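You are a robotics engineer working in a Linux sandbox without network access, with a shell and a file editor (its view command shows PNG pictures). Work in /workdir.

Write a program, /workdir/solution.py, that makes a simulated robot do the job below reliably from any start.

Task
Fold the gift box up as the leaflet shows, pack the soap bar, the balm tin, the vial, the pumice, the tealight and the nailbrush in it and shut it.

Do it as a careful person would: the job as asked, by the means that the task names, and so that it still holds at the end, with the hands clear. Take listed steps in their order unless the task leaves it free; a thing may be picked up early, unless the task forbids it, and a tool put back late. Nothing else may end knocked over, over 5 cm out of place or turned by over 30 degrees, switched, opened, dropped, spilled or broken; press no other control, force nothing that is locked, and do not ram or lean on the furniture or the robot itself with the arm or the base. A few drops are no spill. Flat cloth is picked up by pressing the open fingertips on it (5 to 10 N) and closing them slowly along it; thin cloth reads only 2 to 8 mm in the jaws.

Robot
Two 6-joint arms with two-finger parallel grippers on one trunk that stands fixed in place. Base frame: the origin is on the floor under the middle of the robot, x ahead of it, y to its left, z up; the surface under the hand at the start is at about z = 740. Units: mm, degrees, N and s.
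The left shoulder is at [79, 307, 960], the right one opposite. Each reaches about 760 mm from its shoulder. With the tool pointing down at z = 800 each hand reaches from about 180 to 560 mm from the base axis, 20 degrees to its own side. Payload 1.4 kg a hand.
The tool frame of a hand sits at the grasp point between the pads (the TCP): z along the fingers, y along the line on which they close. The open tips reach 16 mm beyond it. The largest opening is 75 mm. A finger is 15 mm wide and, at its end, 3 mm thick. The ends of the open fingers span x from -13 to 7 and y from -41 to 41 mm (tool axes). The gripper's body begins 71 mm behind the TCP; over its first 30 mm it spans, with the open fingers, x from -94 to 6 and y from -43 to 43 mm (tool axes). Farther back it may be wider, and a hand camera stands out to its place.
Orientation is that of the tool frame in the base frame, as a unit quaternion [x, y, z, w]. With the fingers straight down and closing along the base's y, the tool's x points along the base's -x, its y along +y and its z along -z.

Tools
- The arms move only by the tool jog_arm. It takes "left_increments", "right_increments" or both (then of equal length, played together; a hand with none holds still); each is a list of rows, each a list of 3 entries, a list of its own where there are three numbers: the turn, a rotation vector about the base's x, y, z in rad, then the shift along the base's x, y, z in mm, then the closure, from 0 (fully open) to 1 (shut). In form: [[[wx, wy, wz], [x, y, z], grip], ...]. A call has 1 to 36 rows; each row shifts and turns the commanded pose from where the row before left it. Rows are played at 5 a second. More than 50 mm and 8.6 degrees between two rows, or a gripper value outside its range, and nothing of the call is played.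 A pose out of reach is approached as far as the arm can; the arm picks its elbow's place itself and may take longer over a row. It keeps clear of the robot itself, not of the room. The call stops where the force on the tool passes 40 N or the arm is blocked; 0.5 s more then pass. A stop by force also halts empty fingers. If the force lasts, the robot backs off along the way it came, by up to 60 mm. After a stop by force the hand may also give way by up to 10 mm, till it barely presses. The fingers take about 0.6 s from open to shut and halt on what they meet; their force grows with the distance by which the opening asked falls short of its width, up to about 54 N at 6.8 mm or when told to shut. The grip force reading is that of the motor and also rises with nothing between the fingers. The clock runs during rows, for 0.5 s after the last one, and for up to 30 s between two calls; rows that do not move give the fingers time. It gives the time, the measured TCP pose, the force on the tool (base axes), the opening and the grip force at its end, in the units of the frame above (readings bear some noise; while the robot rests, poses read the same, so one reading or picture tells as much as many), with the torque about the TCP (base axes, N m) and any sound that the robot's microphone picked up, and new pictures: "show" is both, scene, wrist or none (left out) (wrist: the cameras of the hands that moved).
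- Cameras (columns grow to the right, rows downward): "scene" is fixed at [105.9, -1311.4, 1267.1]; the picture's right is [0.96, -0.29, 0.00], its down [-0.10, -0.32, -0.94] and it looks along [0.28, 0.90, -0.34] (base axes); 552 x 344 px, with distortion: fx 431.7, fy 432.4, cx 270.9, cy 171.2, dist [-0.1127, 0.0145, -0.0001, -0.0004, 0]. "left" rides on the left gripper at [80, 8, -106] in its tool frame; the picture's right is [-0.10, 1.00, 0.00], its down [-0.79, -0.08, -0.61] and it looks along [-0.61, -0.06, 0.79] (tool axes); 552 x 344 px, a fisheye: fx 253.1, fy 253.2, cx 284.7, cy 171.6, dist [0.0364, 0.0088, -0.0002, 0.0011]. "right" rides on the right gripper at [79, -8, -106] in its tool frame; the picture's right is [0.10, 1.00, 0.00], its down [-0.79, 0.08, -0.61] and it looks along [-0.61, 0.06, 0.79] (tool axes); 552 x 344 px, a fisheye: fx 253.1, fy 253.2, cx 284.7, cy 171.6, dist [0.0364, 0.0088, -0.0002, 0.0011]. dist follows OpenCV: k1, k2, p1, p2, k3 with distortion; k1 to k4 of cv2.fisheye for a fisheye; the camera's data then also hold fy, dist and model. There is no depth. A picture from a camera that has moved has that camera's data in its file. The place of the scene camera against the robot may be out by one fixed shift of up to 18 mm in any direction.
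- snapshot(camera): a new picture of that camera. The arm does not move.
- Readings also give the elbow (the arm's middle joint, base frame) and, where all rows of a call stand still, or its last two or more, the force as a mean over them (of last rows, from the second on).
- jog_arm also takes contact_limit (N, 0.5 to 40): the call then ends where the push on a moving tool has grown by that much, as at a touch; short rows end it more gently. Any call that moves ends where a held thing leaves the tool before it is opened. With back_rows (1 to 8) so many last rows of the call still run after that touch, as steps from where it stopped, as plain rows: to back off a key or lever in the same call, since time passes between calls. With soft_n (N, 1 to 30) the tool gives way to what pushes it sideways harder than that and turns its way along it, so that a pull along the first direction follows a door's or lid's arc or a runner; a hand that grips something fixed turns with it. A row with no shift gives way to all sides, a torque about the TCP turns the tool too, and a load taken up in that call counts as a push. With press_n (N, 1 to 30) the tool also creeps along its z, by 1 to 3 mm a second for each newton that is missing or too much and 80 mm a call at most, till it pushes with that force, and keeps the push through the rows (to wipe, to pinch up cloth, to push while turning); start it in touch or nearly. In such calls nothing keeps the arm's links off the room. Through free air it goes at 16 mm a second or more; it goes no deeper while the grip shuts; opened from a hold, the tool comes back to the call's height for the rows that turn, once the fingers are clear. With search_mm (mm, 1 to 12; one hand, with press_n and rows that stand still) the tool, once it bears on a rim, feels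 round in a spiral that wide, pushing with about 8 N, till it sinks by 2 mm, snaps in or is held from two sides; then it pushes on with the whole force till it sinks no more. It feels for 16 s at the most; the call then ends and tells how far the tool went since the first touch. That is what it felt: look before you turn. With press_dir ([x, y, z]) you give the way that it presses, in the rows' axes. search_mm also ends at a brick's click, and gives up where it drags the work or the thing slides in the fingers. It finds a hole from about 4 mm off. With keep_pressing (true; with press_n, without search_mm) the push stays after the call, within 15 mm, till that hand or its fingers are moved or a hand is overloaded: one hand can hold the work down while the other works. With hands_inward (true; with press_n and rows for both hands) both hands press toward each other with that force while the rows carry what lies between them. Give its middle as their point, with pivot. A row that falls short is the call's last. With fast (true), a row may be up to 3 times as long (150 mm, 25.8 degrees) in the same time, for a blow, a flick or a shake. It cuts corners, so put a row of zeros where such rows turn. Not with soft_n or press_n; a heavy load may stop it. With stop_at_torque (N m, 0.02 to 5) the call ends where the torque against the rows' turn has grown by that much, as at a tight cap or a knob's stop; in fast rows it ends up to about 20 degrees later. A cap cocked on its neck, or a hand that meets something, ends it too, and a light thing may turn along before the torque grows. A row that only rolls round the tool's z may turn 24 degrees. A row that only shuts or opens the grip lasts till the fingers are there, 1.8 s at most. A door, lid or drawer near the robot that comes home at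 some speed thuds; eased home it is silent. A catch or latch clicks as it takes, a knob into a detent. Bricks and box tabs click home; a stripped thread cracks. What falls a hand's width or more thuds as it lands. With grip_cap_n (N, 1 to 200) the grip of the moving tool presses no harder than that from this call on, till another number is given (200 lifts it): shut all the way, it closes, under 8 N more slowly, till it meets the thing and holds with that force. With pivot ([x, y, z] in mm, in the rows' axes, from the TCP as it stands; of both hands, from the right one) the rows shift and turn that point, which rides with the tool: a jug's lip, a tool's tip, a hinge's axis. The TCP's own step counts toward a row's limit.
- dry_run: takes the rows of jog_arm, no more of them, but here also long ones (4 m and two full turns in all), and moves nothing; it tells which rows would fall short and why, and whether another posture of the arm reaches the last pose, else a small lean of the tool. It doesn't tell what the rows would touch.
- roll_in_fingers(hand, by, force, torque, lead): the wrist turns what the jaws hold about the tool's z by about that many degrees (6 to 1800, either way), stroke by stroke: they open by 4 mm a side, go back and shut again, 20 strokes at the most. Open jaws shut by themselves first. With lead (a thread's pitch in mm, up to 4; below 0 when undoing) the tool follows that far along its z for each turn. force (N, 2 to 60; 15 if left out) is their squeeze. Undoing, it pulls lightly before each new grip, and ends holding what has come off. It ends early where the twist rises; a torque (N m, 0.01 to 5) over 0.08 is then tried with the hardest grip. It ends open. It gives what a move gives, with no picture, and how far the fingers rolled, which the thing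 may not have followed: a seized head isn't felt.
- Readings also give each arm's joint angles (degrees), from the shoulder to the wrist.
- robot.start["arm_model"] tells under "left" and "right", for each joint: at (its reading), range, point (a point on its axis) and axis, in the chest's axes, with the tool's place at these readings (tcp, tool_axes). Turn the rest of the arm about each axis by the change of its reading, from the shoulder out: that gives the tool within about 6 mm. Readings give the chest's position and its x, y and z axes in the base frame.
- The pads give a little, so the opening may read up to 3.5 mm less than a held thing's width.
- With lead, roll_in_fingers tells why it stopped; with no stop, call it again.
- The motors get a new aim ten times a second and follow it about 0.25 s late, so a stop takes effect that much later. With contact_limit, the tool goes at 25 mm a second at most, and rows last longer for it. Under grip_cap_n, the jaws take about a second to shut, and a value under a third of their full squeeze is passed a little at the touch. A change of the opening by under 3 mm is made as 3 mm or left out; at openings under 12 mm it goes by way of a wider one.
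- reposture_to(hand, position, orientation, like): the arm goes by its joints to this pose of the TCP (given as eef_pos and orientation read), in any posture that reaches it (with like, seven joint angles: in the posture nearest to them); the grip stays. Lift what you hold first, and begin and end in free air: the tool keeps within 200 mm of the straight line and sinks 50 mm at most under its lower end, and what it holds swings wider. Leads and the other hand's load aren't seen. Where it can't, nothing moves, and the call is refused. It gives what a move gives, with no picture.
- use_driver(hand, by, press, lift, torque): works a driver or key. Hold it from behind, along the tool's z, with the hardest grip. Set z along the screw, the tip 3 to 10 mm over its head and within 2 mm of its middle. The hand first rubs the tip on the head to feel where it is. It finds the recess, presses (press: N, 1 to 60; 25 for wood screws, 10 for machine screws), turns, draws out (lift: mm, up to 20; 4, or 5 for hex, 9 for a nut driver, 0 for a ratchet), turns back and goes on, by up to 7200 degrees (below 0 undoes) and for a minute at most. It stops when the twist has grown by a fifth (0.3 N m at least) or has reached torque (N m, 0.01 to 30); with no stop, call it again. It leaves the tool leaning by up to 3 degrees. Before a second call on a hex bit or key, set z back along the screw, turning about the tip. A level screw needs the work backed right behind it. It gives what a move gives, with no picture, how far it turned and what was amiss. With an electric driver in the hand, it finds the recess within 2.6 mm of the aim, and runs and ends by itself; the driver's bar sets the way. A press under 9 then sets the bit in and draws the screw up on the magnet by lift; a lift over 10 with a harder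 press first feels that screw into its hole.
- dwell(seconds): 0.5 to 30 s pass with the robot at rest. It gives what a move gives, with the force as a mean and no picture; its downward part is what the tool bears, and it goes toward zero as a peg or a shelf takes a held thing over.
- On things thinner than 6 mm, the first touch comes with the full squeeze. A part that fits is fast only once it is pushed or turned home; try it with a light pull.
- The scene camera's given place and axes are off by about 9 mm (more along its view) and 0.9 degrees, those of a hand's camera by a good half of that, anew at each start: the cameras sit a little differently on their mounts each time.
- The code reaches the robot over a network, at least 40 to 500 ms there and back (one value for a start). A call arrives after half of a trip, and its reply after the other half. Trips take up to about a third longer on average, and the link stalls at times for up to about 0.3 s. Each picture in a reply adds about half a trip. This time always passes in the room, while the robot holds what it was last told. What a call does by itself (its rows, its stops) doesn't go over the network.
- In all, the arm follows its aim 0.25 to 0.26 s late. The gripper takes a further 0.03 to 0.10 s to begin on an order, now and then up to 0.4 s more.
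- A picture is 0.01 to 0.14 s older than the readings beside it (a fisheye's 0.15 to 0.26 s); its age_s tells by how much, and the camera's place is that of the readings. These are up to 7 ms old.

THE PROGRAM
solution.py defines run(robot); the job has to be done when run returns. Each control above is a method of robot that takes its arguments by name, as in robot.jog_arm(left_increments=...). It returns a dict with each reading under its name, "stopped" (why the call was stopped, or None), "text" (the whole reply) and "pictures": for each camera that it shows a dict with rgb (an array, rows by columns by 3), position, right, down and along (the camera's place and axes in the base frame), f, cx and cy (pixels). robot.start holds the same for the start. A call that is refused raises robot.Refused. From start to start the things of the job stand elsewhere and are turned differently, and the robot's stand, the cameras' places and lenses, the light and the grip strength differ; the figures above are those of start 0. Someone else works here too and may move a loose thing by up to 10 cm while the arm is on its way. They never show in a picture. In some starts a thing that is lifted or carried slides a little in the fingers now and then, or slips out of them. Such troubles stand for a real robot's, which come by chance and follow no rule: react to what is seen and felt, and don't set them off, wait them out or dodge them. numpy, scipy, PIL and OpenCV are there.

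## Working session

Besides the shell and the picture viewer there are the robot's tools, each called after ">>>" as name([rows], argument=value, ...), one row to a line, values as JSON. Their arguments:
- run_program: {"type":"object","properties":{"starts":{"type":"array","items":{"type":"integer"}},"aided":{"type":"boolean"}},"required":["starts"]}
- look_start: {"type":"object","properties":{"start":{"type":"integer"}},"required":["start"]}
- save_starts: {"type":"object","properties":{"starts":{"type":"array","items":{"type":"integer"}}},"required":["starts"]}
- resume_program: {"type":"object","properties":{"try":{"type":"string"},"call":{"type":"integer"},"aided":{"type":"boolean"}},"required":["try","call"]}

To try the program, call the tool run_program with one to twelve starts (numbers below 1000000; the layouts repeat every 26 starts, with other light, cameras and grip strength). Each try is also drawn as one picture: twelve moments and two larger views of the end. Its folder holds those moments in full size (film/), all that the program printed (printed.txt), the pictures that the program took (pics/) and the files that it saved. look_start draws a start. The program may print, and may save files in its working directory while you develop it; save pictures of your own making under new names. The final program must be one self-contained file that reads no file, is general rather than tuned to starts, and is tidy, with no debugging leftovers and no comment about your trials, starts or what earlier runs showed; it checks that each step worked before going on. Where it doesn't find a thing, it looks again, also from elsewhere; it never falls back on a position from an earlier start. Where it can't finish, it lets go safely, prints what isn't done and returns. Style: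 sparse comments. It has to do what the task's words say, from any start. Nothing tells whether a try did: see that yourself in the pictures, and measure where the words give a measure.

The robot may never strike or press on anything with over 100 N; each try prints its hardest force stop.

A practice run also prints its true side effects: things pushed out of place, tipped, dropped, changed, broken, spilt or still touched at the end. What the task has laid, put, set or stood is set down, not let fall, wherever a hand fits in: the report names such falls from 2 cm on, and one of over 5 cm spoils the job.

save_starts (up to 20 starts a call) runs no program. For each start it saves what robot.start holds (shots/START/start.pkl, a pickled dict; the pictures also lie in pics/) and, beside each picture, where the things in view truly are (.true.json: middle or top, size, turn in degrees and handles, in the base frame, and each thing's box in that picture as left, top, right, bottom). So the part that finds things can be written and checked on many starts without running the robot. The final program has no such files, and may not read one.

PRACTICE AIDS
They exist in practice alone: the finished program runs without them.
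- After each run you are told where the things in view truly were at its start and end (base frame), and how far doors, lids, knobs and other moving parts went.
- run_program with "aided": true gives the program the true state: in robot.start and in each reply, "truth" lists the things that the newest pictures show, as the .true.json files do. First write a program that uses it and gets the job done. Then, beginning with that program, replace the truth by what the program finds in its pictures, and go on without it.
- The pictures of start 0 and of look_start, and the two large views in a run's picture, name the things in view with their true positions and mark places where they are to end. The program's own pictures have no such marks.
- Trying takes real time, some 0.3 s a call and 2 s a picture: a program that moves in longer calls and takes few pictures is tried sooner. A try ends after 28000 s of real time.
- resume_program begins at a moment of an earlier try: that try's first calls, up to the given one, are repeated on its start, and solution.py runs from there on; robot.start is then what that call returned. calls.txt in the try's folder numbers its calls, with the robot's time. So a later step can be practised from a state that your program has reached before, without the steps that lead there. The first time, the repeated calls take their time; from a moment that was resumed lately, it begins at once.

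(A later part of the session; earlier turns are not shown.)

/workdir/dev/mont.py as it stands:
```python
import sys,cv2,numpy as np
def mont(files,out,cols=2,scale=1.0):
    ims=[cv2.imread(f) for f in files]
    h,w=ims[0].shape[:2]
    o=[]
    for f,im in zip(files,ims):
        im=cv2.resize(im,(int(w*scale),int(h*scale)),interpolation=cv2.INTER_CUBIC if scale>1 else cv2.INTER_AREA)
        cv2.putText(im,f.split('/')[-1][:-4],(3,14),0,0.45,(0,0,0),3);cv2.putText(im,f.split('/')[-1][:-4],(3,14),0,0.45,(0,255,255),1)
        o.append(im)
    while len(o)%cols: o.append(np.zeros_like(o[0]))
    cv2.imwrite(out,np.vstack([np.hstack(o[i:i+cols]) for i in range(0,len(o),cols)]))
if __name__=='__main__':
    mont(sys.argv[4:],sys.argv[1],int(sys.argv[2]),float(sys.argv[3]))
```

```bash
cd /workdir; cat src/i_pack.py src/g_survey.py; cat dev/devtools.py dev/e34.py dev/e0.py
```

```text
# ---------------------------------------------------------------- packing

# The things go in two behind each other, in three files across the box.
FILES = {56: ("vial", "balm tin"), 0: ("soap bar", "pumice"), -56: ("nailbrush", "tealight")}
LOAD = vec(*[(x, 0, 8, 20) for x in (-16, 0, 16)])


def around(thing, at, heading, lean, tilt, width):
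    """The fingers either side of a thing that rests at a place, their slanted edge facing the heading."""
    R = rz(heading) @ ry(-lean) @ rx(tilt) @ DOWN
    deep = 2 + 7 * cos(lean) + 7.5 * abs(sin(lean)) + thing.wide / 2 * abs(sin(tilt))
    return Aim(at, R, TIP - (0, 0, 7) - deep * R[2], closure(min(75, width)))


def raised(aim, mm, **changes):
    return aim._replace(at=aim.at + mm * UP, **changes)


class Packer(Folder):
    def __init__(self, robot):
        super().__init__(robot)
        self.packed = {}

    def slots(self, name):
        """The free places for a thing in the box."""
        v, pair = next((v, pair) for v, pair in FILES.items() if name in pair)
        long, mate = THINGS[name].long, pair[1 - pair.index(name)]
        gap = (134 - long - THINGS[mate].long) / 3
        rows = [vec(-64 + gap + long / 2, v, CARD), vec(70 - gap - long / 2, v, CARD)]
        if mate in self.packed:
            return [max(rows, key=lambda slot: abs(slot[0] - self.packed[mate][0]))]
        return rows[::-1]

    def finger_room(self, aim, name):
        fingers = self.fingers(aim)
        others = [block for key, block in self.blocks.items() if key != name and block.top > BOARD_TOP]
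        return min(gap_to_blocks(fingers, others), self.gap_to_box(fingers, self.angles, ("floor",)))

    def plan_carry(self, arm, name, goals, ways):
        """Aims to take a thing across (way 0) or along (90) and to set it down at a goal (place, headings), with the room they have."""
        thing, spot = THINGS[name], self.spots[name]
        at, turn = self.to_box(spot.at)[0], spot.turn - self.box[2]
        headings = [turn + way + flip for way in ways for flip in (0, 180)] if thing.long > thing.wide else range(-150, 181, 30)
        best = 2, None, None

        def room(aim, lift):
            return min(self.finger_room(aim, name) + 4, self.rate(arm, [aim, raised(aim, lift)], least=2)[0])

        for lean, tilt in by_cost(((0, 10, 20, 30, 40), 14, 1), ((-8, 0, 8), 0, 3)):
            takes = [around(thing, at, h, lean, tilt, 24 + (thing.wide if abs(sin(h - turn)) < 0.5 else thing.long)) for h in headings]
            take_room, take = max(((min(16, room(aim, 80)), aim) for aim in takes), key=lambda r: r[0])
            if take_room <= best[0]:
                continue
            width = 75 * (1 - take.grip) - 16
            for change in (0, -8, 8):
                puts = [around(thing, place, h, lean + change, tilt, width)._replace(point=take.point) for place, turns in goals for h in turns]
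                put_room, put = max(((min(12, room(aim, 85)), aim) for aim in puts), key=lambda r: r[0])
                best = max(best, (min(take_room, put_room) - abs(change) / 4, take, put), key=lambda b: b[0])
            if best[0] >= 8:
                break
        return best

    def carry(self, arm, name, take, put):
        thing, width = THINGS[name], 75 * (1 - put.grip) - 8
        self.travel(arm, raised(take, 70), rest=2)
        before = self.spots[name]
        if name not in self.spot_things(arm, self.photograph(arm), before.at, 60):
            return
        shift = rz(-self.box[2]) @ (self.spots[name].at - before.at)
        if np.linalg.norm(shift) > 15 or thing.long > thing.wide and abs(wrap(self.spots[name].turn - before.turn, 180)) > 10:
            return
        take = take._replace(at=take.at + shift)
        self.move(arm, [raised(take, 28)], 14, rest=1)
        self.settle(arm)
        self.move(arm, [take], 6, rest=1)
        self.tell("around " + name, arm, take.point)
        self.move(arm, [take._replace(grip=SHUT)], rest=6, grip_cap_n=14)
        self.tell("gripped", arm, take.point)
        self.expect(arm, width - 7, width + 4, "the " + name)
        del self.blocks[name]
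        try:
            self.move(arm, [raised(take, 80, grip=SHUT)], 12)
            arm.load = LOAD
            self.travel(arm, raised(put, 85, grip=SHUT))
            arm.load = LOAD[:0]
            self.expect(arm, width - 7, width + 4, "the " + name)
            self.move(arm, [raised(put, 30, grip=SHUT)], 10, rest=1)
            self.settle(arm)
            self.insist(arm, [put._replace(grip=SHUT, push=-1.5 * UP)], 5, rest=2)
            self.tell("down", arm, take.point)
        finally:
            p, R = arm.pose()
            self.spots[name] = before._replace(at=vec(*(p + R @ take.point)[:2], TABLE))
        self.move(arm, [put], rest=3, grip_cap_n=200)
        self.move(arm, [raised(put, 28)], 6)
        self.move(arm, [raised(put, 85)], 16)

    def lies_well(self, name):
        """Whether a thing is in the tray and leaves room for the flap and the wings."""
        thing, spot = THINGS[name], self.spots[name]
        at, R = self.to_box(spot.at, rz(spot.turn))
        half = np.abs(R[:2, :2]) @ (thing.long, thing.wide) / 2 if thing.long > thing.wide else thing.wide / 2
        return (at[:2] - half > (-63, -95)).all() and (at[:2] + half < (76, 95)).all()

    def look_in_box(self, arm):
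        self.look(arm, vec(15, 0, 15), {"back": 6, "lid": 6}, 270)
        return self.spot_things(arm, self.shots[-1].pic, self.to_world(np.zeros(3))[0], 100)

    def pack(self, name):
        spot = self.spots[name]
        arm = self.nearest_arm(spot.at)
        self.park(self.other(arm))
        if name not in self.look_for_things(arm, spot.at, 230, 120)[0]:
            self.search([name], spot.at)
            return
        round_one = THINGS[name].long == THINGS[name].wide
        room, take, put = self.plan_carry(arm, name, [(slot, (0, -25, 25) if round_one else (0,)) for slot in self.slots(name)], (0,))
        inside = take is not None
        if not inside:
            near = [vec(*(board.at + rz(board.turn)[:2, 0] * k), BOARD_TOP) for board in self.boards for k in (-80, -40, 0, 40, 80)]
            near = [p for p in near if all(np.linalg.norm(p - s.at) > 70 for s in self.spots.values())]
            near = sorted(near, key=lambda p: np.linalg.norm(p[:2] - (400, 280 * arm.side)))[:2]
            goals = [(self.to_box(p)[0], heading(p - arm.points[0]) - self.box[2] + vec(0, -30, 30)) for p in near]
            room, take, put = self.plan_carry(arm, name, goals, (0, 90)) if goals else (0, None, None)
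        self.note(arm, (room, put and put.at, None))
        self.need(arm, room)
        self.carry(arm, name, take, put)
        if inside and self.in_tray(self.spots[name].at) and name in self.look_in_box(arm) and self.lies_well(name):
            self.packed[name] = put.at


# ---------------------------------------------------------------- the things to pack

COLOURS = dict(cream=(240, 240, 225), green=(122, 167, 128), orange=(235, 175, 100), yellow=(226, 198, 120), label=(240, 216, 213),
               white=(255, 255, 255), grey=(202, 200, 191), lilac=(242, 212, 254), bristle=(125, 118, 102), wood=(208, 179, 132))
# Sizes, the height of its pattern, the least match that counts, and the pattern's parts: colour, place, length, width (0: a disc).
Thing = namedtuple("Thing", "long wide high mark least parts")
THINGS = {
    "soap bar": Thing(55, 36, 19, 19, 0.3, (("cream", 0, 55, 36), ("green", 0, 24, 36))),
    "balm tin": Thing(41, 41, 18, 18, 0.28, (("orange", 0, 37, 0),)),
    "vial": Thing(61, 30, 18, 17, 0.27, (("yellow", 5, 41, 24), ("label", 6, 29, 16), ("white", -24, 12, 14))),
    "pumice": Thing(56, 36, 19, 12, 0.5, (("grey", 0, 56, 37), ("grey", 0, 20, 37))),
    "tealight": Thing(38, 38, 16, 15, 0.45, (("lilac", 0, 38, 0),)),
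    "nailbrush": Thing(62, 28, 19, 15, 0.4, (("bristle", 0, 56, 22),)),
}
BOARD, BOARD_TOP = vec(130, 60), TABLE + 8
# Where a thing lies (x, y and the height that it rests on), its heading, and how well its pattern matched.
Spot = namedtuple("Spot", "at turn score")


def likeness(rgb, colour, white=255):
    """How much each colour is like a named one, from 0 to 1, in a picture that clips at white."""
    seen, known = np.minimum(rgb, white), np.minimum(COLOURS[colour], white)
    (red, blue), (red0, blue0) = tints(seen), tints(known)
    light = np.log((seen.mean(-1) + 1) / known.mean())
    light /= np.where(light > 0, 0.25, 0.7 if colour == "bristle" else 0.3)
    return np.exp(-((red - red0) ** 2 + (blue - blue0) ** 2) / (2 * 0.065 ** 2) - light ** 2 / 2).astype(np.float32)


def square(middle, reach, cell):
    steps = np.arange(-round(reach / cell), round(reach / cell) + 1) * cell
    return np.stack(np.meshgrid(steps, steps, indexing="ij"), -1) + middle


@lru_cache(maxsize=None)
def pattern(name, yaw, cell):
    """For each part of a thing a kernel that asks for its colour there and for none of it round about."""
    along, across = np.moveaxis(square(0, 42, cell) @ rz(yaw)[:2, :2], -1, 0)
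    painted, zones = {}, []
    for colour, at, long, wide in THINGS[name].parts:
        out = np.maximum(np.abs(along - at) - long / 2, np.abs(across) - wide / 2) if wide else np.hypot(along - at, across) - long / 2
        inside = np.clip(0.5 - out / cell, 0, 1)
        painted = {c: mask * (1 - inside) for c, mask in painted.items()}
        painted[colour] = painted.get(colour, 0) + inside
        zones.append((colour, inside, np.clip(0.5 - (out - 6) / cell, 0, 1)))
    masks = [(colour, inside * painted[colour], near * (1 - painted[colour])) for colour, inside, near in zones]
    return [(colour, (part / part.sum() - rim / rim.sum()).astype(np.float32)) for colour, part, rim in masks]


def match_thing(name, pic, camera, middle, reach, cell, yaws):
    thing, best = THINGS[name], Spot(middle, 0, 0)
    rgb, shown = from_above(pic, camera, square(middle[:2], reach + 42, cell), middle[2] + thing.mark)
    like = {part[0]: likeness(rgb, part[0], pic.white) * shown for part in thing.parts}
    for yaw in yaws if thing.long > thing.wide else (0,):
        parts = [cv2.matchTemplate(like[colour], kernel, cv2.TM_CCORR) for colour, kernel in pattern(name, int(yaw), cell)]
        score = np.maximum(parts, 0).prod(0) ** (1 / len(parts))
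        if score.max() > best.score:
            place = square(middle[:2], reach, cell)[np.unravel_index(score.argmax(), score.shape)]
            best = Spot(vec(*place, middle[2]), yaw, score.max())
    return best


def spot_thing(name, pic, camera, middle, reach):
    """The best match for a thing within reach of a place, lying at that place's height."""
    rough = match_thing(name, pic, camera, middle, reach, 2, range(0, 360, 12))
    return match_thing(name, pic, camera, rough.at, 4, 1, rough.turn + np.arange(-12, 13, 2))


def corners(half):
    return half * vec((1, 1), (-1, 1), (-1, -1), (1, -1))


class Surveyor(Looker):
    """Knows where the boards, the things on them and whatever else is on the table lie."""

    def __init__(self, robot):
        super().__init__(robot)
        self.boards, self.spots = [], {}

    def find_boards(self):
        wood = self.votes(lambda rgb, pic: (likeness(rgb, "wood", pic.white) > 0.2) - 1.0 * is_table(rgb), BOARD_TOP)
        self.boards = []
        for _ in range(2):
            share, at = best_match(wood, [corners(BOARD)], range(0, 180, 2))
            if share > 0.35:
                self.boards.append(Block(at[:2], at[2], BOARD, BOARD_TOP))
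                wood[beyond(self.boards[-1], GRID) < 0] = -1

    def find_clutter(self):
        """Blocks round all that stands on the table besides the blank, the boards and the things."""
        votes = self.votes(lambda rgb, pic: is_table(rgb) - 0.02 * (is_ground(rgb) | is_card(rgb)))
        parts = ndimage.label(ndimage.binary_opening(votes > 0, iterations=2))[0]
        table = np.argwhere(parts == np.bincount(parts[parts > 0]).argmax())
        top = cv2.fillConvexPoly(np.zeros(votes.shape, np.uint8), cv2.convexHull(table[:, ::-1].astype(np.int32)), 1)
        flat = (GRID - self.box[:2]) @ rz(self.box[2])[:2, :2]
        known = [outside(name, flat) for name in PANELS] + [beyond(block, GRID) for block in self.boards]
        known += [np.linalg.norm(GRID - spot.at[:2], axis=-1) - 35 for spot in self.spots.values()]
        parts, count = ndimage.label(ndimage.binary_opening((votes < 0) & (top > 0) & (np.min(known, 0) > 10), iterations=3))
        blocks = []
        for k in range(1, count + 1):
            at, size, angle = cv2.minAreaRect(GRID[parts == k].astype(np.float32))
            half = vec(*size) / 2 + 4
            blocks += [Block(vec(*at), angle, half, TABLE + 45), Block(vec(*at), angle, np.maximum(half - 25, 0), TABLE + min(120, 2 * min(half)))]
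        return blocks

    def in_tray(self, at, margin=0):
        return (np.abs(self.to_box(at)[0][:2] - (2, 0)) < vec(72, 103) - margin).all()

    def spot_things(self, arm, pic, middle, reach):
        """Note the things that a picture shows near a place, and name them."""
        camera, found, sure = arm.camera(), {}, {}
        for name, thing in THINGS.items():
            spot = spot_thing(name, pic, camera, vec(*middle[:2], TABLE + 5), reach)
            around = square(spot.at[:2], 44, 4)
            rgb = from_above(pic, camera, around, BOARD_TOP)[0][np.linalg.norm(around - spot.at[:2], axis=-1) > 36]
            wood = (likeness(rgb, "wood", pic.white) > 0.2).mean() > 0.3
            height = TABLE + CARD if self.in_tray(spot.at) else BOARD_TOP if wood else TABLE
            found[name] = spot_thing(name, pic, camera, vec(*spot.at[:2], height), 8)
            expected = name in self.spots and np.linalg.norm((found[name].at - self.spots[name].at)[:2]) < 12
            sure[name] = found[name].score / thing.least * (1.8 if expected else 1)
        seen = []
        for name in sorted(found, key=lambda n: -sure[n]):
            if sure[name] > 1 and all(np.linalg.norm(found[name].at - found[n].at) > 25 for n in seen):
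                seen.append(name)
                self.set_spot(name, found[name])
        self.spotted(arm, pic, found, seen)
        return seen

    def spotted(self, *a):
        pass

    def set_spot(self, name, spot):
        thing, self.spots[name] = THINGS[name], spot
        self.blocks[name] = Block(spot.at[:2], spot.turn, vec(thing.long, thing.wide) / 2, spot.at[2] + thing.high)

    def nearest_arm(self, at):
        return self.left if at[1] > self.box[1] / 2 else self.right

    def look_for_things(self, arm, place, far, reach, shun=()):
        if self.in_tray(place, -60):
            self.park(self.other(arm))
        aim, yaw = self.view(arm, self.to_box(vec(*place[:2], BOARD_TOP + 10))[0], far, 0, 0, shun=shun)
        return self.spot_things(arm, self.photograph(arm, aim), place, reach), yaw

    def search(self, names, near):
        """Look for things near a place first, then over the box, then all over the table, with either camera."""
        places = sorted((vec(x, y, TABLE) for x in (300, 450, 600) for y in range(-525, 526, 150)), key=lambda p: np.linalg.norm(p[:2] - near[:2]))
        looks = [(self.nearest_arm(p), p) for p in [near, *places[:4], self.to_world(np.zeros(3))[0], *places[4:]]]
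        looks.insert(3, (self.other(looks[0][0]), near))
        for arm, place in looks:
            try:
                names = set(names) - set(self.look_for_things(arm, place, 290, 150)[0])
            except Trouble:
                continue
            if not names:
                return
        raise Trouble("not to be found: " + ", ".join(sorted(names)))

    def survey(self):
        self.blocks["unknown"] = Block(WORK[:2], 0, vec(900, 900), TABLE + 30)
        self.find_box()
        self.calibrate()
        self.find_boards()
        for board in self.boards:
            self.look_for_things(self.nearest_arm(board.at), vec(*board.at, TABLE), 290, 130)
        missing = [name for name in THINGS if name not in self.spots]
        if missing:
            bare = min(self.boards or [TRUNK], key=lambda b: sum(beyond(b, spot.at[:2]) < 0 for spot in self.spots.values()))
            self.search(missing, vec(*bare.at, TABLE))
        del self.blocks["unknown"]
        self.blocks.update(enumerate(self.boards + self.find_clutter()))
import pickle, os, time, traceback
np.set_printoptions(precision=1, suppress=True, linewidth=170)
LOG = None
def log(*a):
    global LOG
    if LOG is None: LOG = open('log.txt', 'w')
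    print(*a, file=LOG, flush=True)

def truth_of(reply):
    return {t['name'].replace('gift box ', ''): t for t in reply.get('truth', [])}

TN = {'front wall':'front','wall top':'top','inner wall':'inner','back wall':'back','lid':'lid','lid flap':'flap','left side':'sideL','right side':'sideR',
      'left front ear':'fearL','right front ear':'fearR','left back ear':'bearL','right back ear':'bearR','left lid wing':'wingL','right lid wing':'wingR'}

def true_angles(reply):
    return {TN[n]: t['now'] for n, t in truth_of(reply).items() if n in TN}

def true_box(reply):
    b = truth_of(reply).get('gift box')
    return vec(*b['centre'][:2], wrap(b['yaw'] + 90)) if b else None

def fmt(x, n=0): return ','.join(f'{c:.{n}f}' for c in x)

def tell(cell, tag, *arms, pt=TIP):
    r = cell.reply; b = truth_of(r).get('gift box')
    s = f"{tag} t{r.get('time',0):.0f} c{cell.robot.n}"
    for a in arms:
        p, R = cell.to_box(*a.pose()); g, Rg = cell.to_box(*a.true_chain(a.goal)[:2])
        k = pt if a is arms[-1] else TIP
        s += f" {a.name[0]} tip[{fmt(p+R@k)}] lag[{fmt(p+R@k-g-Rg@k)}] P[{fmt(rz(-cell.box[2])@a.pushing(k), 1)}] w{a.width:.1f}"
    if b and (np.abs(true_box(r) - cell.__dict__.get('told_box', 0)).max() > 0.5 or b['tilt']):
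        cell.told_box = true_box(r); s += f" box[{fmt(true_box(r), 1)}]" + (f" z{b['centre'][2]} tilt{b['tilt']}" if b['tilt'] else '')
    old = cell.__dict__.setdefault('told', {})
    new = {n: v for n, v in true_angles(r).items() if abs(v - old.get(n, 0)) > 1.4}; old.update(new)
    s += ' ' + ' '.join(f'{n}={v:.0f}' for n, v in new.items())
    log(s)

def overlay(pic, eye, axes, angles, found=None, S=2):
    im = cv2.resize(np.clip(pic.rgb[:, :, ::-1], 0, 255).astype(np.uint8), None, fx=S, fy=S, interpolation=cv2.INTER_CUBIC)
    fr = fold_frames(angles); P = rim_points(fr, RIM)[0]
    d = np.linalg.norm(P - eye, axis=1); vis = hits(fr, eye, unit(P - eye)).min(0) > d - 4
    X = (P - eye) @ axes
    for u, v in pic.pixels(X)[vis & (X[:, 2] > 5)]: cv2.circle(im, (int((u + .5) * S), int((v + .5) * S)), 1, (0, 140, 0), -1)
    for u, v in ([] if found is None else found): cv2.circle(im, (int((u + .5) * S), int((v + .5) * S)), 1, (0, 0, 255), -1)
    return im

class Spy:
    def __init__(s, robot, n=0): s.robot = robot; s.start = robot.start; s.Refused = robot.Refused; s.n = n
    def __getattr__(s, k):
        f = getattr(s.robot, k)
        def g(**kw):
            s.n += 1; r = f(**kw)
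            odd = [l for l in r.get('text', '').split('\n') if l and not l.startswith(('time', 'left_', 'right_', 'chest', 'truth', 'pictures', 'picture', 'left joints allow', 'stops so far', 'right joints allow', 'taken'))]
            if 'out of reach' in r.get('text', ''): log('   joints', r['left_joint angles'], r['right_joint angles'], r['left_grip_width'], r['right_grip_width'])
            if odd: log('   >>', s.n, ' | '.join(odd)[:220])
            return r
        return g

def freeze(o):
    if isinstance(o, Arm): return ('__arm', o.name)
    if isinstance(o, Picture): return ('__pic', {**o.__dict__, 'rgb': o.rgb.astype(np.float16)})
    if isinstance(o, tuple) and hasattr(o, '_fields'): return ('__nt', type(o).__name__, [freeze(x) for x in o])
    if isinstance(o, (list, tuple)): return type(o)(freeze(x) for x in o)
    if isinstance(o, dict): return {k: freeze(v) for k, v in o.items()}
    return o

def thaw(o, arms):
    if isinstance(o, tuple) and len(o) and isinstance(o[0], str):
        if o[0] == '__arm': return arms[o[1]]
        if o[0] == '__nt': return globals()[o[1]](*[thaw(x, arms) for x in o[2]])
        if o[0] == '__pic':
            p = Picture.__new__(Picture); p.__dict__.update(o[1]); p.rgb = p.rgb.astype(np.float32); return p
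    if isinstance(o, (list, tuple)): return type(o)(thaw(x, arms) for x in o)
    if isinstance(o, dict): return {k: thaw(v, arms) for k, v in o.items()}
    return o

def dump(cell, name):
    d = {k: v for k, v in cell.__dict__.items() if k not in ('robot', 'shots', 'last_fit') and not callable(v)}
    d['reply'] = {k: v for k, v in cell.reply.items() if k != 'pictures'}
    pickle.dump((freeze(d), {h: freeze(a.__dict__) for h, a in cell.arms.items()}, cell.robot.n), open(f'{name}.state', 'wb'))
    log('CHECKPOINT', name, 'call', cell.robot.n)

def restore(robot, path, cls):
    d, ad, n = pickle.load(open(path, 'rb')); cell = cls.__new__(cls)
    arms = {h: Arm.__new__(Arm) for h in ad}
    for h, a in ad.items(): arms[h].__dict__.update(thaw(a, arms))
    cell.__dict__.update(thaw(d, arms)); cell.shots = []; cell.blocks['trunk'] = TRUNK
    cell.robot = Spy(robot, n) if robot else None
    if robot is not None: cell.reply = robot.start
    return cell

class Dev(Job):
    def tell(self, tag, arm=None, pt=TIP):
        if self.robot is None or tag.startswith('rehearsed'): return
        tell(self, tag, *([arm] if arm else []), pt=pt)
        if tag.startswith('TROUBLE'): print(f"  c{self.robot.n}", tag[:150])
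    def note(self, arm, b):
        if self.robot: log(' plan', arm.name, *[None if o is None else np.round(o).astype(int).tolist() for o in b[1:]], f'{b[0]:.0f}')
    def saw(self, arm, pic, loose):
        f = self.last_fit; n = self.robot.n
        tb = true_box(self.reply); ta = true_angles(self.reply)
        log(' saw', n, arm.name, fmt(self.box), '' if tb is None else 'd' + fmt(self.box - tb, 1), f and f"n{f['count']} {f['share']:.2f}",
            ' '.join(f"{n}={self.angles[n]:.0f}±{f['spread'][n] if f else 0:.1f}" + (f"({ta[n]:.0f})" if n in ta else '') for n in loose))
        cv2.imwrite(f'saw{n:04d}.jpg', overlay(pic, *self.to_box(*arm.camera()), self.angles, f and f['found'], 1))
        pickle.dump((self.to_box(*arm.camera()), self.angles, ta), open(f'saw{n:04d}.pkl', 'wb'))
    def spotted(self, arm, pic, found, seen):
        T = truth_of(self.reply); n = self.robot.n
        log(' spotted', n, arm.name, ' '.join(f"{k[:4]}[{fmt(s.at)} {s.turn:.0f} {s.score:.2f}]" + (f"d{fmt(s.at[:2] - T[k]['centre'][:2])}" if k in T and 'centre' in T[k] else '') for k, s in found.items() if k in seen),
            '| not', ' '.join(f'{k[:4]}{s.score:.2f}' for k, s in found.items() if k not in seen))
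        im = np.clip(pic.rgb[:, :, ::-1], 0, 255).astype(np.uint8).copy(); eye, axes = arm.camera()
        for k in seen:
            s, t = found[k], THINGS[k]
            P = np.c_[corners(vec(t.long, t.wide) / 2) @ rz(s.turn)[:2, :2].T + s.at[:2], np.full(4, s.at[2] + t.mark)]
            cv2.polylines(im, [np.rint(pic.pixels((P - eye) @ axes)).astype(np.int32)], True, (0, 0, 255))
        cv2.imwrite(f'saw{n:04d}s.jpg', im)
        pickle.dump((freeze(pic), arm.camera(), self.box, {k: v for k, v in T.items() if k in THINGS}, true_box(self.reply), {k: tuple(s) for k, s in self.spots.items()}), open(f'saw{n:04d}s.pkl', 'wb'))

def pick(robot, pattern):
    import glob
    def miss(f):
        r = pickle.load(open(f, 'rb'))[0]['reply']
        return sum(np.abs(np.array(r[k]) - robot.start[k]).max() for k in ('left_eef_pos', 'right_eef_pos')) + 0.01 * abs(r['time'] - robot.start['time'])
    best = min(glob.glob(pattern), key=miss); log('FROM', best, miss(best))
    return best

def run(robot):
    src = globals().get('FROM')
    if src and '*' in src: src = pick(robot, src)
    if src: c = restore(robot, src, Dev); first = int(os.path.basename(src)[:2]) + 1
    else: c = Dev(Spy(robot)); first = 0
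    if 'before' in globals(): before(c)
    names = list(STEPS); out = []; k = 0
    try:
        for k in range(first, globals().get('UPTO', len(names))):
            t = time.process_time(); log('=====', k, names[k])
            STEPS[names[k]](c); dump(c, f'{k:02d}')
            log('cpu', round(time.process_time() - t), 'angles', ' '.join(f'{n}={v:.0f}' for n, v in c.angles.items()))
            out.append(f"{k}:c{c.robot.n}t{c.reply['time']:.0f}")
        if 'after' in globals(): after(c)
    except Exception as e:
        print('FAILED at', k, repr(e)[:200]); log(traceback.format_exc())
        if not isinstance(e, (Trouble, robot.Refused)): print(traceback.format_exc()[-400:])
        c.back_off()
    c.stand_clear()
    print(' '.join(out))
FROM='/workdir/runs/066_start*/00.state'
UPTO=1
def after(c):
    c.look(c.right, vec(0, 0, 0), {}, 300)
    s=-1 if c.box[2]<0 else 1
    arm, name, out = c.arm_at(s), "side" + TAG[s], vec(0, s, 0)
    W=70
    def finger(u, yaw, lean_u, lean_v, r, a=0, up=0, along=0, across=0):
        R, ray, normal = tool(s*yaw, lean_u, s * lean_v), out * cos(a) + UP * sin(a), UP * cos(a) - out * sin(a)
        return Aim(vec(u, s * 106.4, 0.5 + up) + r * ray, R, low_corner(R, s * W/2), closure(W), across * normal - along * ray)
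    def flat(u, *leans): return [finger(u, *leans, SIDE + 8, up=62), finger(u, *leans, SIDE, along=14)]
    u=0
    c.prepare(arm, [(0,)], lambda k: flat(u, -20, 4, 5)+flat(u,20,-4,6), [(u, -s * 45), (u, -s * 70)], 18)
    def trial(yaw,lu,lv,F):
        f=partial(finger,u,yaw,lu,lv)
        def st():
            p,R=c.to_box(*arm.pose()); return p+R@f(0).point,true_angles(c.reply).get(name,-9)
        c.move(arm, [f(SIDE + 8, up=12), f(SIDE + 6, up=5)], 14, rest=1); c.settle(arm)
        c.move(arm, [f(SIDE + 6, across=-0.5), f(SIDE, along=1, across=-1), f(SIDE, along=3, across=-2), f(SIDE, along=F, across=-1.5)], 3,rest=1)
        t0,a0=st(); o=f"T {yaw},{lu},{lv} F{F} sq[{fmt(t0,1)}] a{a0:.1f} "
        for a in (2,4,6,7,8,9,10,11,12,13,14,16):
            c.move(arm,[f(SIDE,a,along=F,across=min(5,a/3))],4)
            t,b=st(); o+=f" {b:.1f}:{t[2]-t0[2]-SIDE*sin(b-a0):.1f}"
            if s*t[1]<s*t0[1]-6: o+=' POP'; break
            if b>8.7:
                o+=' ok'; c.move(arm,[f(SIDE,0,along=2),f(SIDE+6,up=8),f(SIDE-8,up=8),f(SIDE-8,up=1,across=-6)],5,rest=8); break
        log(o)
        c.move(arm,[f(SIDE-8,up=12), f(SIDE + 8, up=14)], 10)
    for F in (4,9):
        for pose in ((-20,4,5),(20,-4,5),(-35,4,5),(-8,2,4),(-20,4,12),(-5,4,10)):
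            try: trial(*pose,F)
            except Trouble as e: log('trouble',pose,F,e); c.move(arm,[finger(u,*pose,SIDE+8,up=20)],8)
    c.leave(c.left,c.right)
```

```bash
cd /workdir; sed -n '/===== 9/,$p' runs/066_start39/log.txt | cut -c1-260 | head -90
```

```text
===== 9 pack the things
 spotted 397 right teal[567,-305,748 0 0.70]d-16,-4 nail[498,-356,748 132 0.79]d-15,-6 | not soap0.00 balm0.01 vial0.02 pumi0.04
 plan right [-22, -56, 3] None 12
 spotted 399 right teal[570,-305,748 0 0.86]d-13,-4 nail[500,-357,748 132 0.69]d-13,-7 | not soap0.00 balm0.01 vial0.03 pumi0.10
around nailbrush t964 c403 r tip[157,-357,7] lag[-2,-1,-1] P[-0.2,0.2,0.2] w51.7 back=35 lid=14
gripped t968 c404 r tip[157,-357,7] lag[-2,-1,-1] P[-0.3,0.2,-0.1] w27.4 
down t980 c411 r tip[-24,-58,1] lag[-3,-2,-2] P[-0.0,-0.3,0.3] w27.4 top=86
 saw 416 right 341,-1,-0 d-16.9,-3.5,-0.4 n129 0.73 back=35±1.3(35) lid=14±1.5(14)
 spotted 416 right nail[314,-58,743 0 0.43]d-17,-3 | not soap0.00 balm0.00 vial0.00 pumi0.32 teal0.07
 spotted 418 right pumi[639,-254,748 120 0.73]d-13,-2 | not soap0.00 balm0.01 vial0.08 teal0.24 nail0.36
 spotted 420 right pumi[639,-254,748 120 0.77]d-13,-2 teal[568,-305,748 0 0.63]d-15,-4 | not soap0.00 balm0.00 vial0.07 nail0.33
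 spotted 422 right pumi[640,-254,748 120 0.72]d-12,-2 | not soap0.00 balm0.02 vial0.07 teal0.45 nail0.36
 spotted 424 right pumi[639,-255,748 120 0.76]d-13,-3 teal[569,-306,748 0 0.57]d-14,-5 | not soap0.00 balm0.00 vial0.08 nail0.32
 spotted 426 right pumi[639,-255,748 120 0.72]d-13,-3 | not soap0.00 balm0.02 vial0.07 teal0.42 nail0.36
 spotted 428 right pumi[639,-255,748 120 0.76]d-13,-3 teal[569,-305,748 0 0.58]d-14,-4 | not soap0.00 balm0.00 vial0.08 nail0.33
 spotted 430 right pumi[639,-254,748 120 0.74]d-13,-2 teal[568,-305,748 0 0.46]d-15,-4 | not soap0.00 balm0.01 vial0.07 nail0.36
 plan right [40, -56, 3] None 10
 spotted 432 right pumi[639,-255,748 118 0.83]d-13,-3 teal[568,-305,748 0 0.26]d-15,-4 | not soap0.00 balm0.01 vial0.06 nail0.21
around tealight t1016 c437 r tip[224,-302,6] lag[-5,0,-2] P[-0.1,-0.3,-1.5] w61.9 box[358.0,2.0,0.0] 
gripped t1020 c438 r tip[227,-302,6] lag[-2,0,-2] P[-0.4,-0.2,-1.3] w36.9 
down t1032 c444 r tip[34,-59,1] lag[-5,-3,-2] P[0.3,-0.3,-1.1] w36.9 
 saw 449 right 342,-1,-0 d-16.4,-3.6,-0.4 n136 0.76 back=36±1.2(35) lid=13±1.5(14)
 spotted 449 right teal[377,-61,743 0 0.28]d-16,-5 nail[316,-59,743 0 0.48]d-15,-5 | not soap0.00 balm0.00 vial0.01 pumi0.05
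 spotted 451 right pumi[639,-254,748 118 0.69]d-13,-2 | not soap0.00 balm0.01 vial0.07 teal0.11 nail0.37
 plan right [34, 0, 3] None 12
 spotted 453 right pumi[638,-257,748 118 0.77]d-14,-5 | not soap0.00 balm0.01 vial0.06 teal0.00 nail0.15
around pumice t1056 c458 r tip[297,-258,7] lag[-2,-4,-1] P[0.4,-0.2,-2.7] w60.0 box[358.0,3.0,0.0] 
gripped t1060 c459 r tip[297,-259,6] lag[-1,-5,-2] P[0.3,0.2,-2.5] w36.9 
down t1074 c466 r tip[30,-5,1] lag[-5,-5,-2] P[1.1,0.6,-3.5] w36.5 
 saw 471 right 342,-1,-0 d-16.4,-3.7,-0.4 n133 0.76 back=35±1.2(35) lid=14±1.5(14)
 spotted 471 right pumi[368,-5,743 4 0.73]d-17,-3 teal[377,-61,743 0 0.33]d-16,-5 nail[316,-59,743 0 0.49]d-15,-5 | not soap0.00 balm0.00 vial0.01
 spotted 474 left balm[579,333,748 0 0.47]d-14,-2 vial[493,322,748 278 0.54]d-16,-4 | not soap0.00 pumi0.18 teal0.12 nail0.15
 plan left [-23, 56, 3] None 12
 spotted 476 left vial[495,324,748 274 0.52]d-14,-2 | not soap0.00 balm0.01 pumi0.16 teal0.03 nail0.06
around vial t1101 c481 l tip[150,326,9] lag[-1,-0,1] P[0.3,0.1,-1.1] w54.0 
gripped t1105 c482 l tip[149,326,6] lag[-2,-0,-2] P[0.2,0.1,-0.1] w29.6 
down t1116 c487 l tip[-24,57,1] lag[-1,1,-2] P[0.2,-0.2,-2.1] w29.6 
 saw 492 left 340,4,-0 d-17.7,0.6,-0.4 n139 0.84 back=34±1.2(35) lid=15±3.0(14)
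 spotted 492 left vial[316,62,743 -2 0.38]d-16,1 pumi[367,-1,743 4 0.82]d-18,1 teal[375,-57,743 0 0.86]d-18,-1 nail[313,-53,743 0 0.71]d-18,1 | not soap0.00 balm0.01
 spotted 494 left soap[661,343,748 102 0.48]d-17,-1 balm[579,334,748 0 0.56]d-14,-1 | not vial0.05 pumi0.18 teal0.00 nail0.13
 plan left [39, 56, 3] None 10
 spotted 496 left balm[582,335,748 0 0.48]d-11,0 | not soap0.00 vial0.02 pumi0.05 teal0.00 nail0.12
around balm tin t1139 c501 l tip[238,334,7] lag[-2,1,-1] P[0.2,0.1,-0.5] w65.0 
gripped t1142 c502 l tip[237,333,5] lag[-2,0,-3] P[0.1,0.3,0.0] w39.5 
down t1156 c509 l tip[35,58,1] lag[-4,2,-2] P[0.8,0.0,-1.9] w39.5 
 saw 514 left 341,3,-1 d-17.4,0.0,-0.6 n140 0.86 back=35±1.1(35) lid=14±2.6(14)
 spotted 514 left balm[374,64,743 0 0.41]d-17,-1 vial[318,60,743 -2 0.39]d-14,-1 pumi[368,-3,743 4 0.83]d-17,-1 teal[376,-58,743 0 0.86]d-17,-2 nail[314,-55,743 0 0.70]d-17,-1 | not soap0.00
 spotted 516 left soap[661,341,748 100 0.46]d-17,-3 | not balm0.06 vial0.05 pumi0.46 teal0.00 nail0.12
 plan left [157, 322, 8] None 12
 spotted 518 left  | not soap0.26 balm0.01 vial0.04 pumi0.17 teal0.00 nail0.11
 spotted 520 left soap[634,342,748 98 0.43]d-44,-2 | not balm0.05 vial0.06 pumi0.45 teal0.01 nail0.10
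 plan left [157, 322, 8] None 12
 spotted 522 left soap[662,343,748 100 0.46]d-16,-1 | not balm0.01 vial0.04 pumi0.18 teal0.00 nail0.10
 spotted 524 left soap[663,343,748 100 0.50]d-15,-1 | not balm0.05 vial0.05 pumi0.47 teal0.00 nail0.13
 plan left [157, 322, 8] None 12
 spotted 526 left  | not soap0.22 balm0.01 vial0.02 pumi0.21 teal0.00 nail0.11
 spotted 528 left pumi[770,272,740 168 0.55]d385,274 | not soap0.28 balm0.03 vial0.05 teal0.00 nail0.17
 spotted 530 left soap[663,344,748 98 0.50]d-15,0 pumi[817,248,740 168 0.55]d432,250 | not balm0.06 vial0.06 teal0.00 nail0.11
 spotted 532 left soap[661,342,748 100 0.47]d-17,-2 | not balm0.06 vial0.05 pumi0.49 teal0.00 nail0.11
 plan left [157, 322, 8] None 12
 spotted 534 left  | not soap0.24 balm0.01 vial0.04 pumi0.19 teal0.00 nail0.10
 spotted 536 left pumi[783,269,740 -4 0.58]d398,271 | not soap0.30 balm0.03 vial0.05 teal0.00 nail0.16
 spotted 538 left soap[662,343,748 98 0.53]d-16,-1 pumi[814,246,740 170 0.56]d429,248 | not balm0.06 vial0.06 teal0.00 nail0.11
 spotted 540 left soap[661,343,748 100 0.47]d-17,-1 pumi[775,229,740 154 0.51]d390,231 | not balm0.05 vial0.05 teal0.00 nail0.10
 plan left [157, 322, 8] None 12
 spotted 542 left  | not soap0.24 balm0.01 vial0.02 pumi0.21 teal0.00 nail0.11
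Traceback (most recent call last):
  File "solution.py", line 2332, in run
    STEPS[names[k]](c); dump(c, f'{k:02d}')
    ~~~~~~~~~~~~~~~^^^
  File "solution.py", line 2175, in pack_all
    self.repeat(partial(self.pack, name), lambda failed: name in self.packed, tries=7)
    ~~~~~~~~~~~^^^^^^^^^^^^^^^^^^^^^^^^^^^^^^^^^^^^^^^^^^^^^^^^^^^^^^^^^^^^^^^^^^^^^^^
  File "solution.py", line 2102, in repeat
    raise trouble or Trouble("it did not come out as it should")
<run_path>.Trouble: it did not come out as it should
```

```bash
cd /workdir; sed -n '/===== 9/,$p' runs/066_start8/log.txt | cut -c1-260 | head -120
```

```text
===== 9 pack the things
 spotted 458 right teal[503,-424,748 0 0.80]d4,1 nail[484,-508,748 172 0.67]d7,-1 | not soap0.00 balm0.01 vial0.02 pumi0.48
 plan right [-22, -56, 3] None 12
 spotted 460 right nail[482,-508,748 172 0.72]d5,-1 | not soap0.00 balm0.01 vial0.02 pumi0.08 teal0.00
around nailbrush t1138 c465 r tip[133,-477,6] lag[-3,2,-2] P[-0.3,0.1,0.7] w52.1 
gripped t1142 c466 r tip[134,-478,6] lag[-2,1,-2] P[-0.2,0.6,0.9] w27.7 
down t1155 c473 r tip[-25,-60,1] lag[-3,-4,-2] P[-0.2,-0.1,0.9] w27.7 back=36
 saw 478 right 342,-30,1 d0.8,-1.1,0.5 n117 0.70 back=37±1.5(36) lid=15±2.3(17)
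 spotted 478 right nail[321,-91,743 0 0.50]d2,-1 | not soap0.00 balm0.00 vial0.00 pumi0.05 teal0.04
 spotted 480 right pumi[525,-340,748 158 0.79]d5,3 teal[504,-424,748 0 0.65]d5,1 | not soap0.00 balm0.00 vial0.06 nail0.26
 plan right [40, -56, 3] None 10
 spotted 482 right teal[502,-426,748 0 0.81]d3,-1 | not soap0.00 balm0.00 vial0.02 pumi0.04 nail0.04
around tealight t1180 c487 r tip[153,-397,7] lag[-3,0,-1] P[-0.2,0.4,1.1] w61.7 
gripped t1184 c488 r tip[154,-398,6] lag[-3,-0,-2] P[-0.1,0.4,0.1] w37.0 
down t1198 c495 r tip[32,-62,2] lag[-8,-6,-1] P[1.3,0.6,-3.5] w37.0 
 saw 500 right 342,-30,1 d1.1,-1.2,0.7 n123 0.73 back=37±1.4(36) lid=16±1.9(17)
 spotted 500 right teal[373,-92,743 0 0.81]d2,-0 nail[322,-91,743 0 0.52]d2,-1 | not soap0.00 balm0.00 vial0.00 pumi0.04
 spotted 502 right pumi[523,-341,748 158 0.84]d3,1 | not soap0.00 balm0.01 vial0.05 teal0.00 nail0.14
 plan right [34, 0, 3] None 12
 spotted 504 right pumi[523,-342,748 158 0.86]d3,0 | not soap0.00 balm0.01 vial0.05 teal0.00 nail0.10
around pumice t1219 c508 r tip[173,-314,5] lag[-4,-0,-3] P[-0.3,0.2,0.4] w59.7 lid=17
gripped t1223 c509 r tip[174,-314,6] lag[-3,-0,-2] P[-0.4,-0.0,0.2] w35.6 
down t1235 c515 r tip[30,-3,1] lag[-4,-3,-2] P[0.3,-0.2,-0.6] w35.6 
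 saw 520 right 342,-30,1 d0.8,-1.0,0.7 n124 0.75 back=36±1.3(36) lid=15±2.0(17)
 spotted 520 right pumi[376,-32,743 2 0.76]d1,1 teal[373,-92,743 0 0.81]d2,-0 nail[321,-91,743 0 0.50]d1,-1 | not soap0.00 balm0.00 vial0.01
 spotted 523 left balm[407,229,748 0 0.19]d5,1 vial[387,314,748 190 0.59]d2,3 | not soap0.00 pumi0.20 teal0.24 nail0.13
 plan left [-23, 56, 3] None 12
 spotted 525 left vial[388,315,748 190 0.51]d3,4 | not soap0.00 balm0.01 pumi0.21 teal0.15 nail0.08
around vial t1257 c528 l tip[49,345,9] lag[-1,1,1] P[0.7,-0.1,-2.0] w53.8 
gripped t1260 c529 l tip[50,345,8] lag[-0,1,-0] P[0.2,-0.2,-1.7] w29.7 
down t1273 c536 l tip[-26,60,1] lag[-4,4,-2] P[0.1,-0.2,-0.7] w29.7 
 saw 541 left 342,-27,1 d1.0,2.0,0.5 n112 0.89 back=37±1.8(36) lid=15±1.5(17)
 spotted 541 left vial[313,30,743 182 0.25]d-0,2 pumi[376,-31,743 0 0.78]d1,2 teal[372,-91,743 0 0.51]d1,1 nail[321,-89,743 0 0.67]d1,1 | not soap0.00 balm0.01
 spotted 543 left soap[420,148,748 16 0.46]d1,3 | not balm0.09 vial0.08 pumi0.32 teal0.39 nail0.10
 spotted 545 left soap[421,148,748 16 0.54]d2,3 | not balm0.09 vial0.11 pumi0.32 teal0.29 nail0.10
 spotted 547 left soap[421,148,748 16 0.50]d2,3 | not balm0.03 vial0.09 pumi0.28 teal0.19 nail0.06
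 spotted 549 left soap[423,148,748 16 0.49]d4,3 balm[408,230,748 0 0.21]d6,2 | not vial0.10 pumi0.33 teal0.08 nail0.20
 spotted 551 left soap[421,148,748 16 0.49]d2,3 | not balm0.07 vial0.09 pumi0.30 teal0.14 nail0.11
 spotted 553 left soap[421,148,748 16 0.51]d2,3 | not balm0.08 vial0.09 pumi0.28 teal0.11 nail0.10
 spotted 555 left soap[421,148,748 16 0.51]d2,3 | not balm0.03 vial0.10 pumi0.28 teal0.16 nail0.06
 spotted 557 left soap[422,148,748 16 0.49]d3,3 balm[408,230,748 0 0.18]d6,2 | not vial0.10 pumi0.32 teal0.10 nail0.20
 spotted 559 left soap[421,148,748 16 0.47]d2,3 | not balm0.07 vial0.10 pumi0.30 teal0.19 nail0.10
 spotted 561 left soap[421,148,748 16 0.53]d2,3 | not balm0.08 vial0.11 pumi0.32 teal0.26 nail0.12
 spotted 563 left soap[421,148,748 16 0.51]d2,3 | not balm0.14 vial0.12 pumi0.32 teal0.40 nail0.06
 spotted 565 left soap[422,148,748 16 0.43]d3,3 balm[408,230,748 0 0.26]d6,2 | not vial0.09 pumi0.29 teal0.12 nail0.20
 spotted 567 left soap[421,148,748 16 0.48]d2,3 | not balm0.06 vial0.09 pumi0.31 teal0.37 nail0.11
 spotted 569 left soap[421,148,748 16 0.53]d2,3 | not balm0.13 vial0.10 pumi0.33 teal0.40 nail0.09
 spotted 571 left soap[421,148,748 16 0.52]d2,3 | not balm0.07 vial0.12 pumi0.30 teal0.23 nail0.06
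 spotted 573 left soap[422,149,748 16 0.48]d3,4 balm[408,231,748 0 0.20]d6,3 | not vial0.11 pumi0.36 teal0.31 nail0.20
 spotted 575 left soap[421,148,748 16 0.49]d2,3 | not balm0.06 vial0.09 pumi0.29 teal0.12 nail0.11
 spotted 577 left soap[421,148,748 16 0.53]d2,3 | not balm0.07 vial0.10 pumi0.29 teal0.11 nail0.10
 spotted 579 left soap[421,148,748 16 0.51]d2,3 | not balm0.08 vial0.11 pumi0.31 teal0.26 nail0.06
 spotted 581 left soap[422,148,748 16 0.50]d3,3 balm[408,230,748 0 0.21]d6,2 | not vial0.11 pumi0.33 teal0.14 nail0.20
 spotted 583 left soap[421,148,748 16 0.47]d2,3 | not balm0.06 vial0.07 pumi0.32 teal0.36 nail0.10
 spotted 585 left soap[421,148,748 16 0.53]d2,3 | not balm0.11 vial0.11 pumi0.32 teal0.35 nail0.09
 spotted 587 left soap[421,148,748 16 0.51]d2,3 | not balm0.03 vial0.11 pumi0.28 teal0.17 nail0.06
 spotted 589 left soap[423,148,748 16 0.47]d4,3 balm[409,230,748 0 0.22]d7,2 | not vial0.08 pumi0.42 teal0.49 nail0.20
 spotted 591 left soap[421,148,748 16 0.43]d2,3 | not balm0.09 vial0.09 pumi0.26 teal0.04 nail0.11
 spotted 593 left soap[421,148,748 16 0.53]d2,3 | not balm0.11 vial0.11 pumi0.32 teal0.35 nail0.09
 spotted 595 left soap[421,148,748 16 0.48]d2,3 | not balm0.03 vial0.09 pumi0.27 teal0.15 nail0.06
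 spotted 597 left soap[422,148,748 16 0.49]d3,3 balm[408,230,748 0 0.19]d6,2 | not vial0.10 pumi0.32 teal0.10 nail0.20
Traceback (most recent call last):
  File "solution.py", line 2332, in run
    STEPS[names[k]](c); dump(c, f'{k:02d}')
    ~~~~~~~~~~~~~~~^^^
  File "solution.py", line 2175, in pack_all
    self.repeat(partial(self.pack, name), lambda failed: name in self.packed, tries=7)
    ~~~~~~~~~~~^^^^^^^^^^^^^^^^^^^^^^^^^^^^^^^^^^^^^^^^^^^^^^^^^^^^^^^^^^^^^^^^^^^^^^^
  File "solution.py", line 2102, in repeat
    raise trouble or Trouble("it did not come out as it should")
<run_path>.Trouble: it did not come out as it should
```

```bash
cd /workdir; python dev/mont.py tmp/m.png 3 1 runs/066_start8/saw0543s.jpg runs/066_start8/saw0545s.jpg runs/066_start8/saw0549s.jpg runs/066_start39/saw0516s.jpg runs/066_start39/saw0518s.jpg runs/066_start39/saw0528s.jpg runs/066_start39/saw0418s.jpg runs/066_start39/saw0449s.jpg runs/066_start39/saw0514s.jpg
```

```text
(no output)
```

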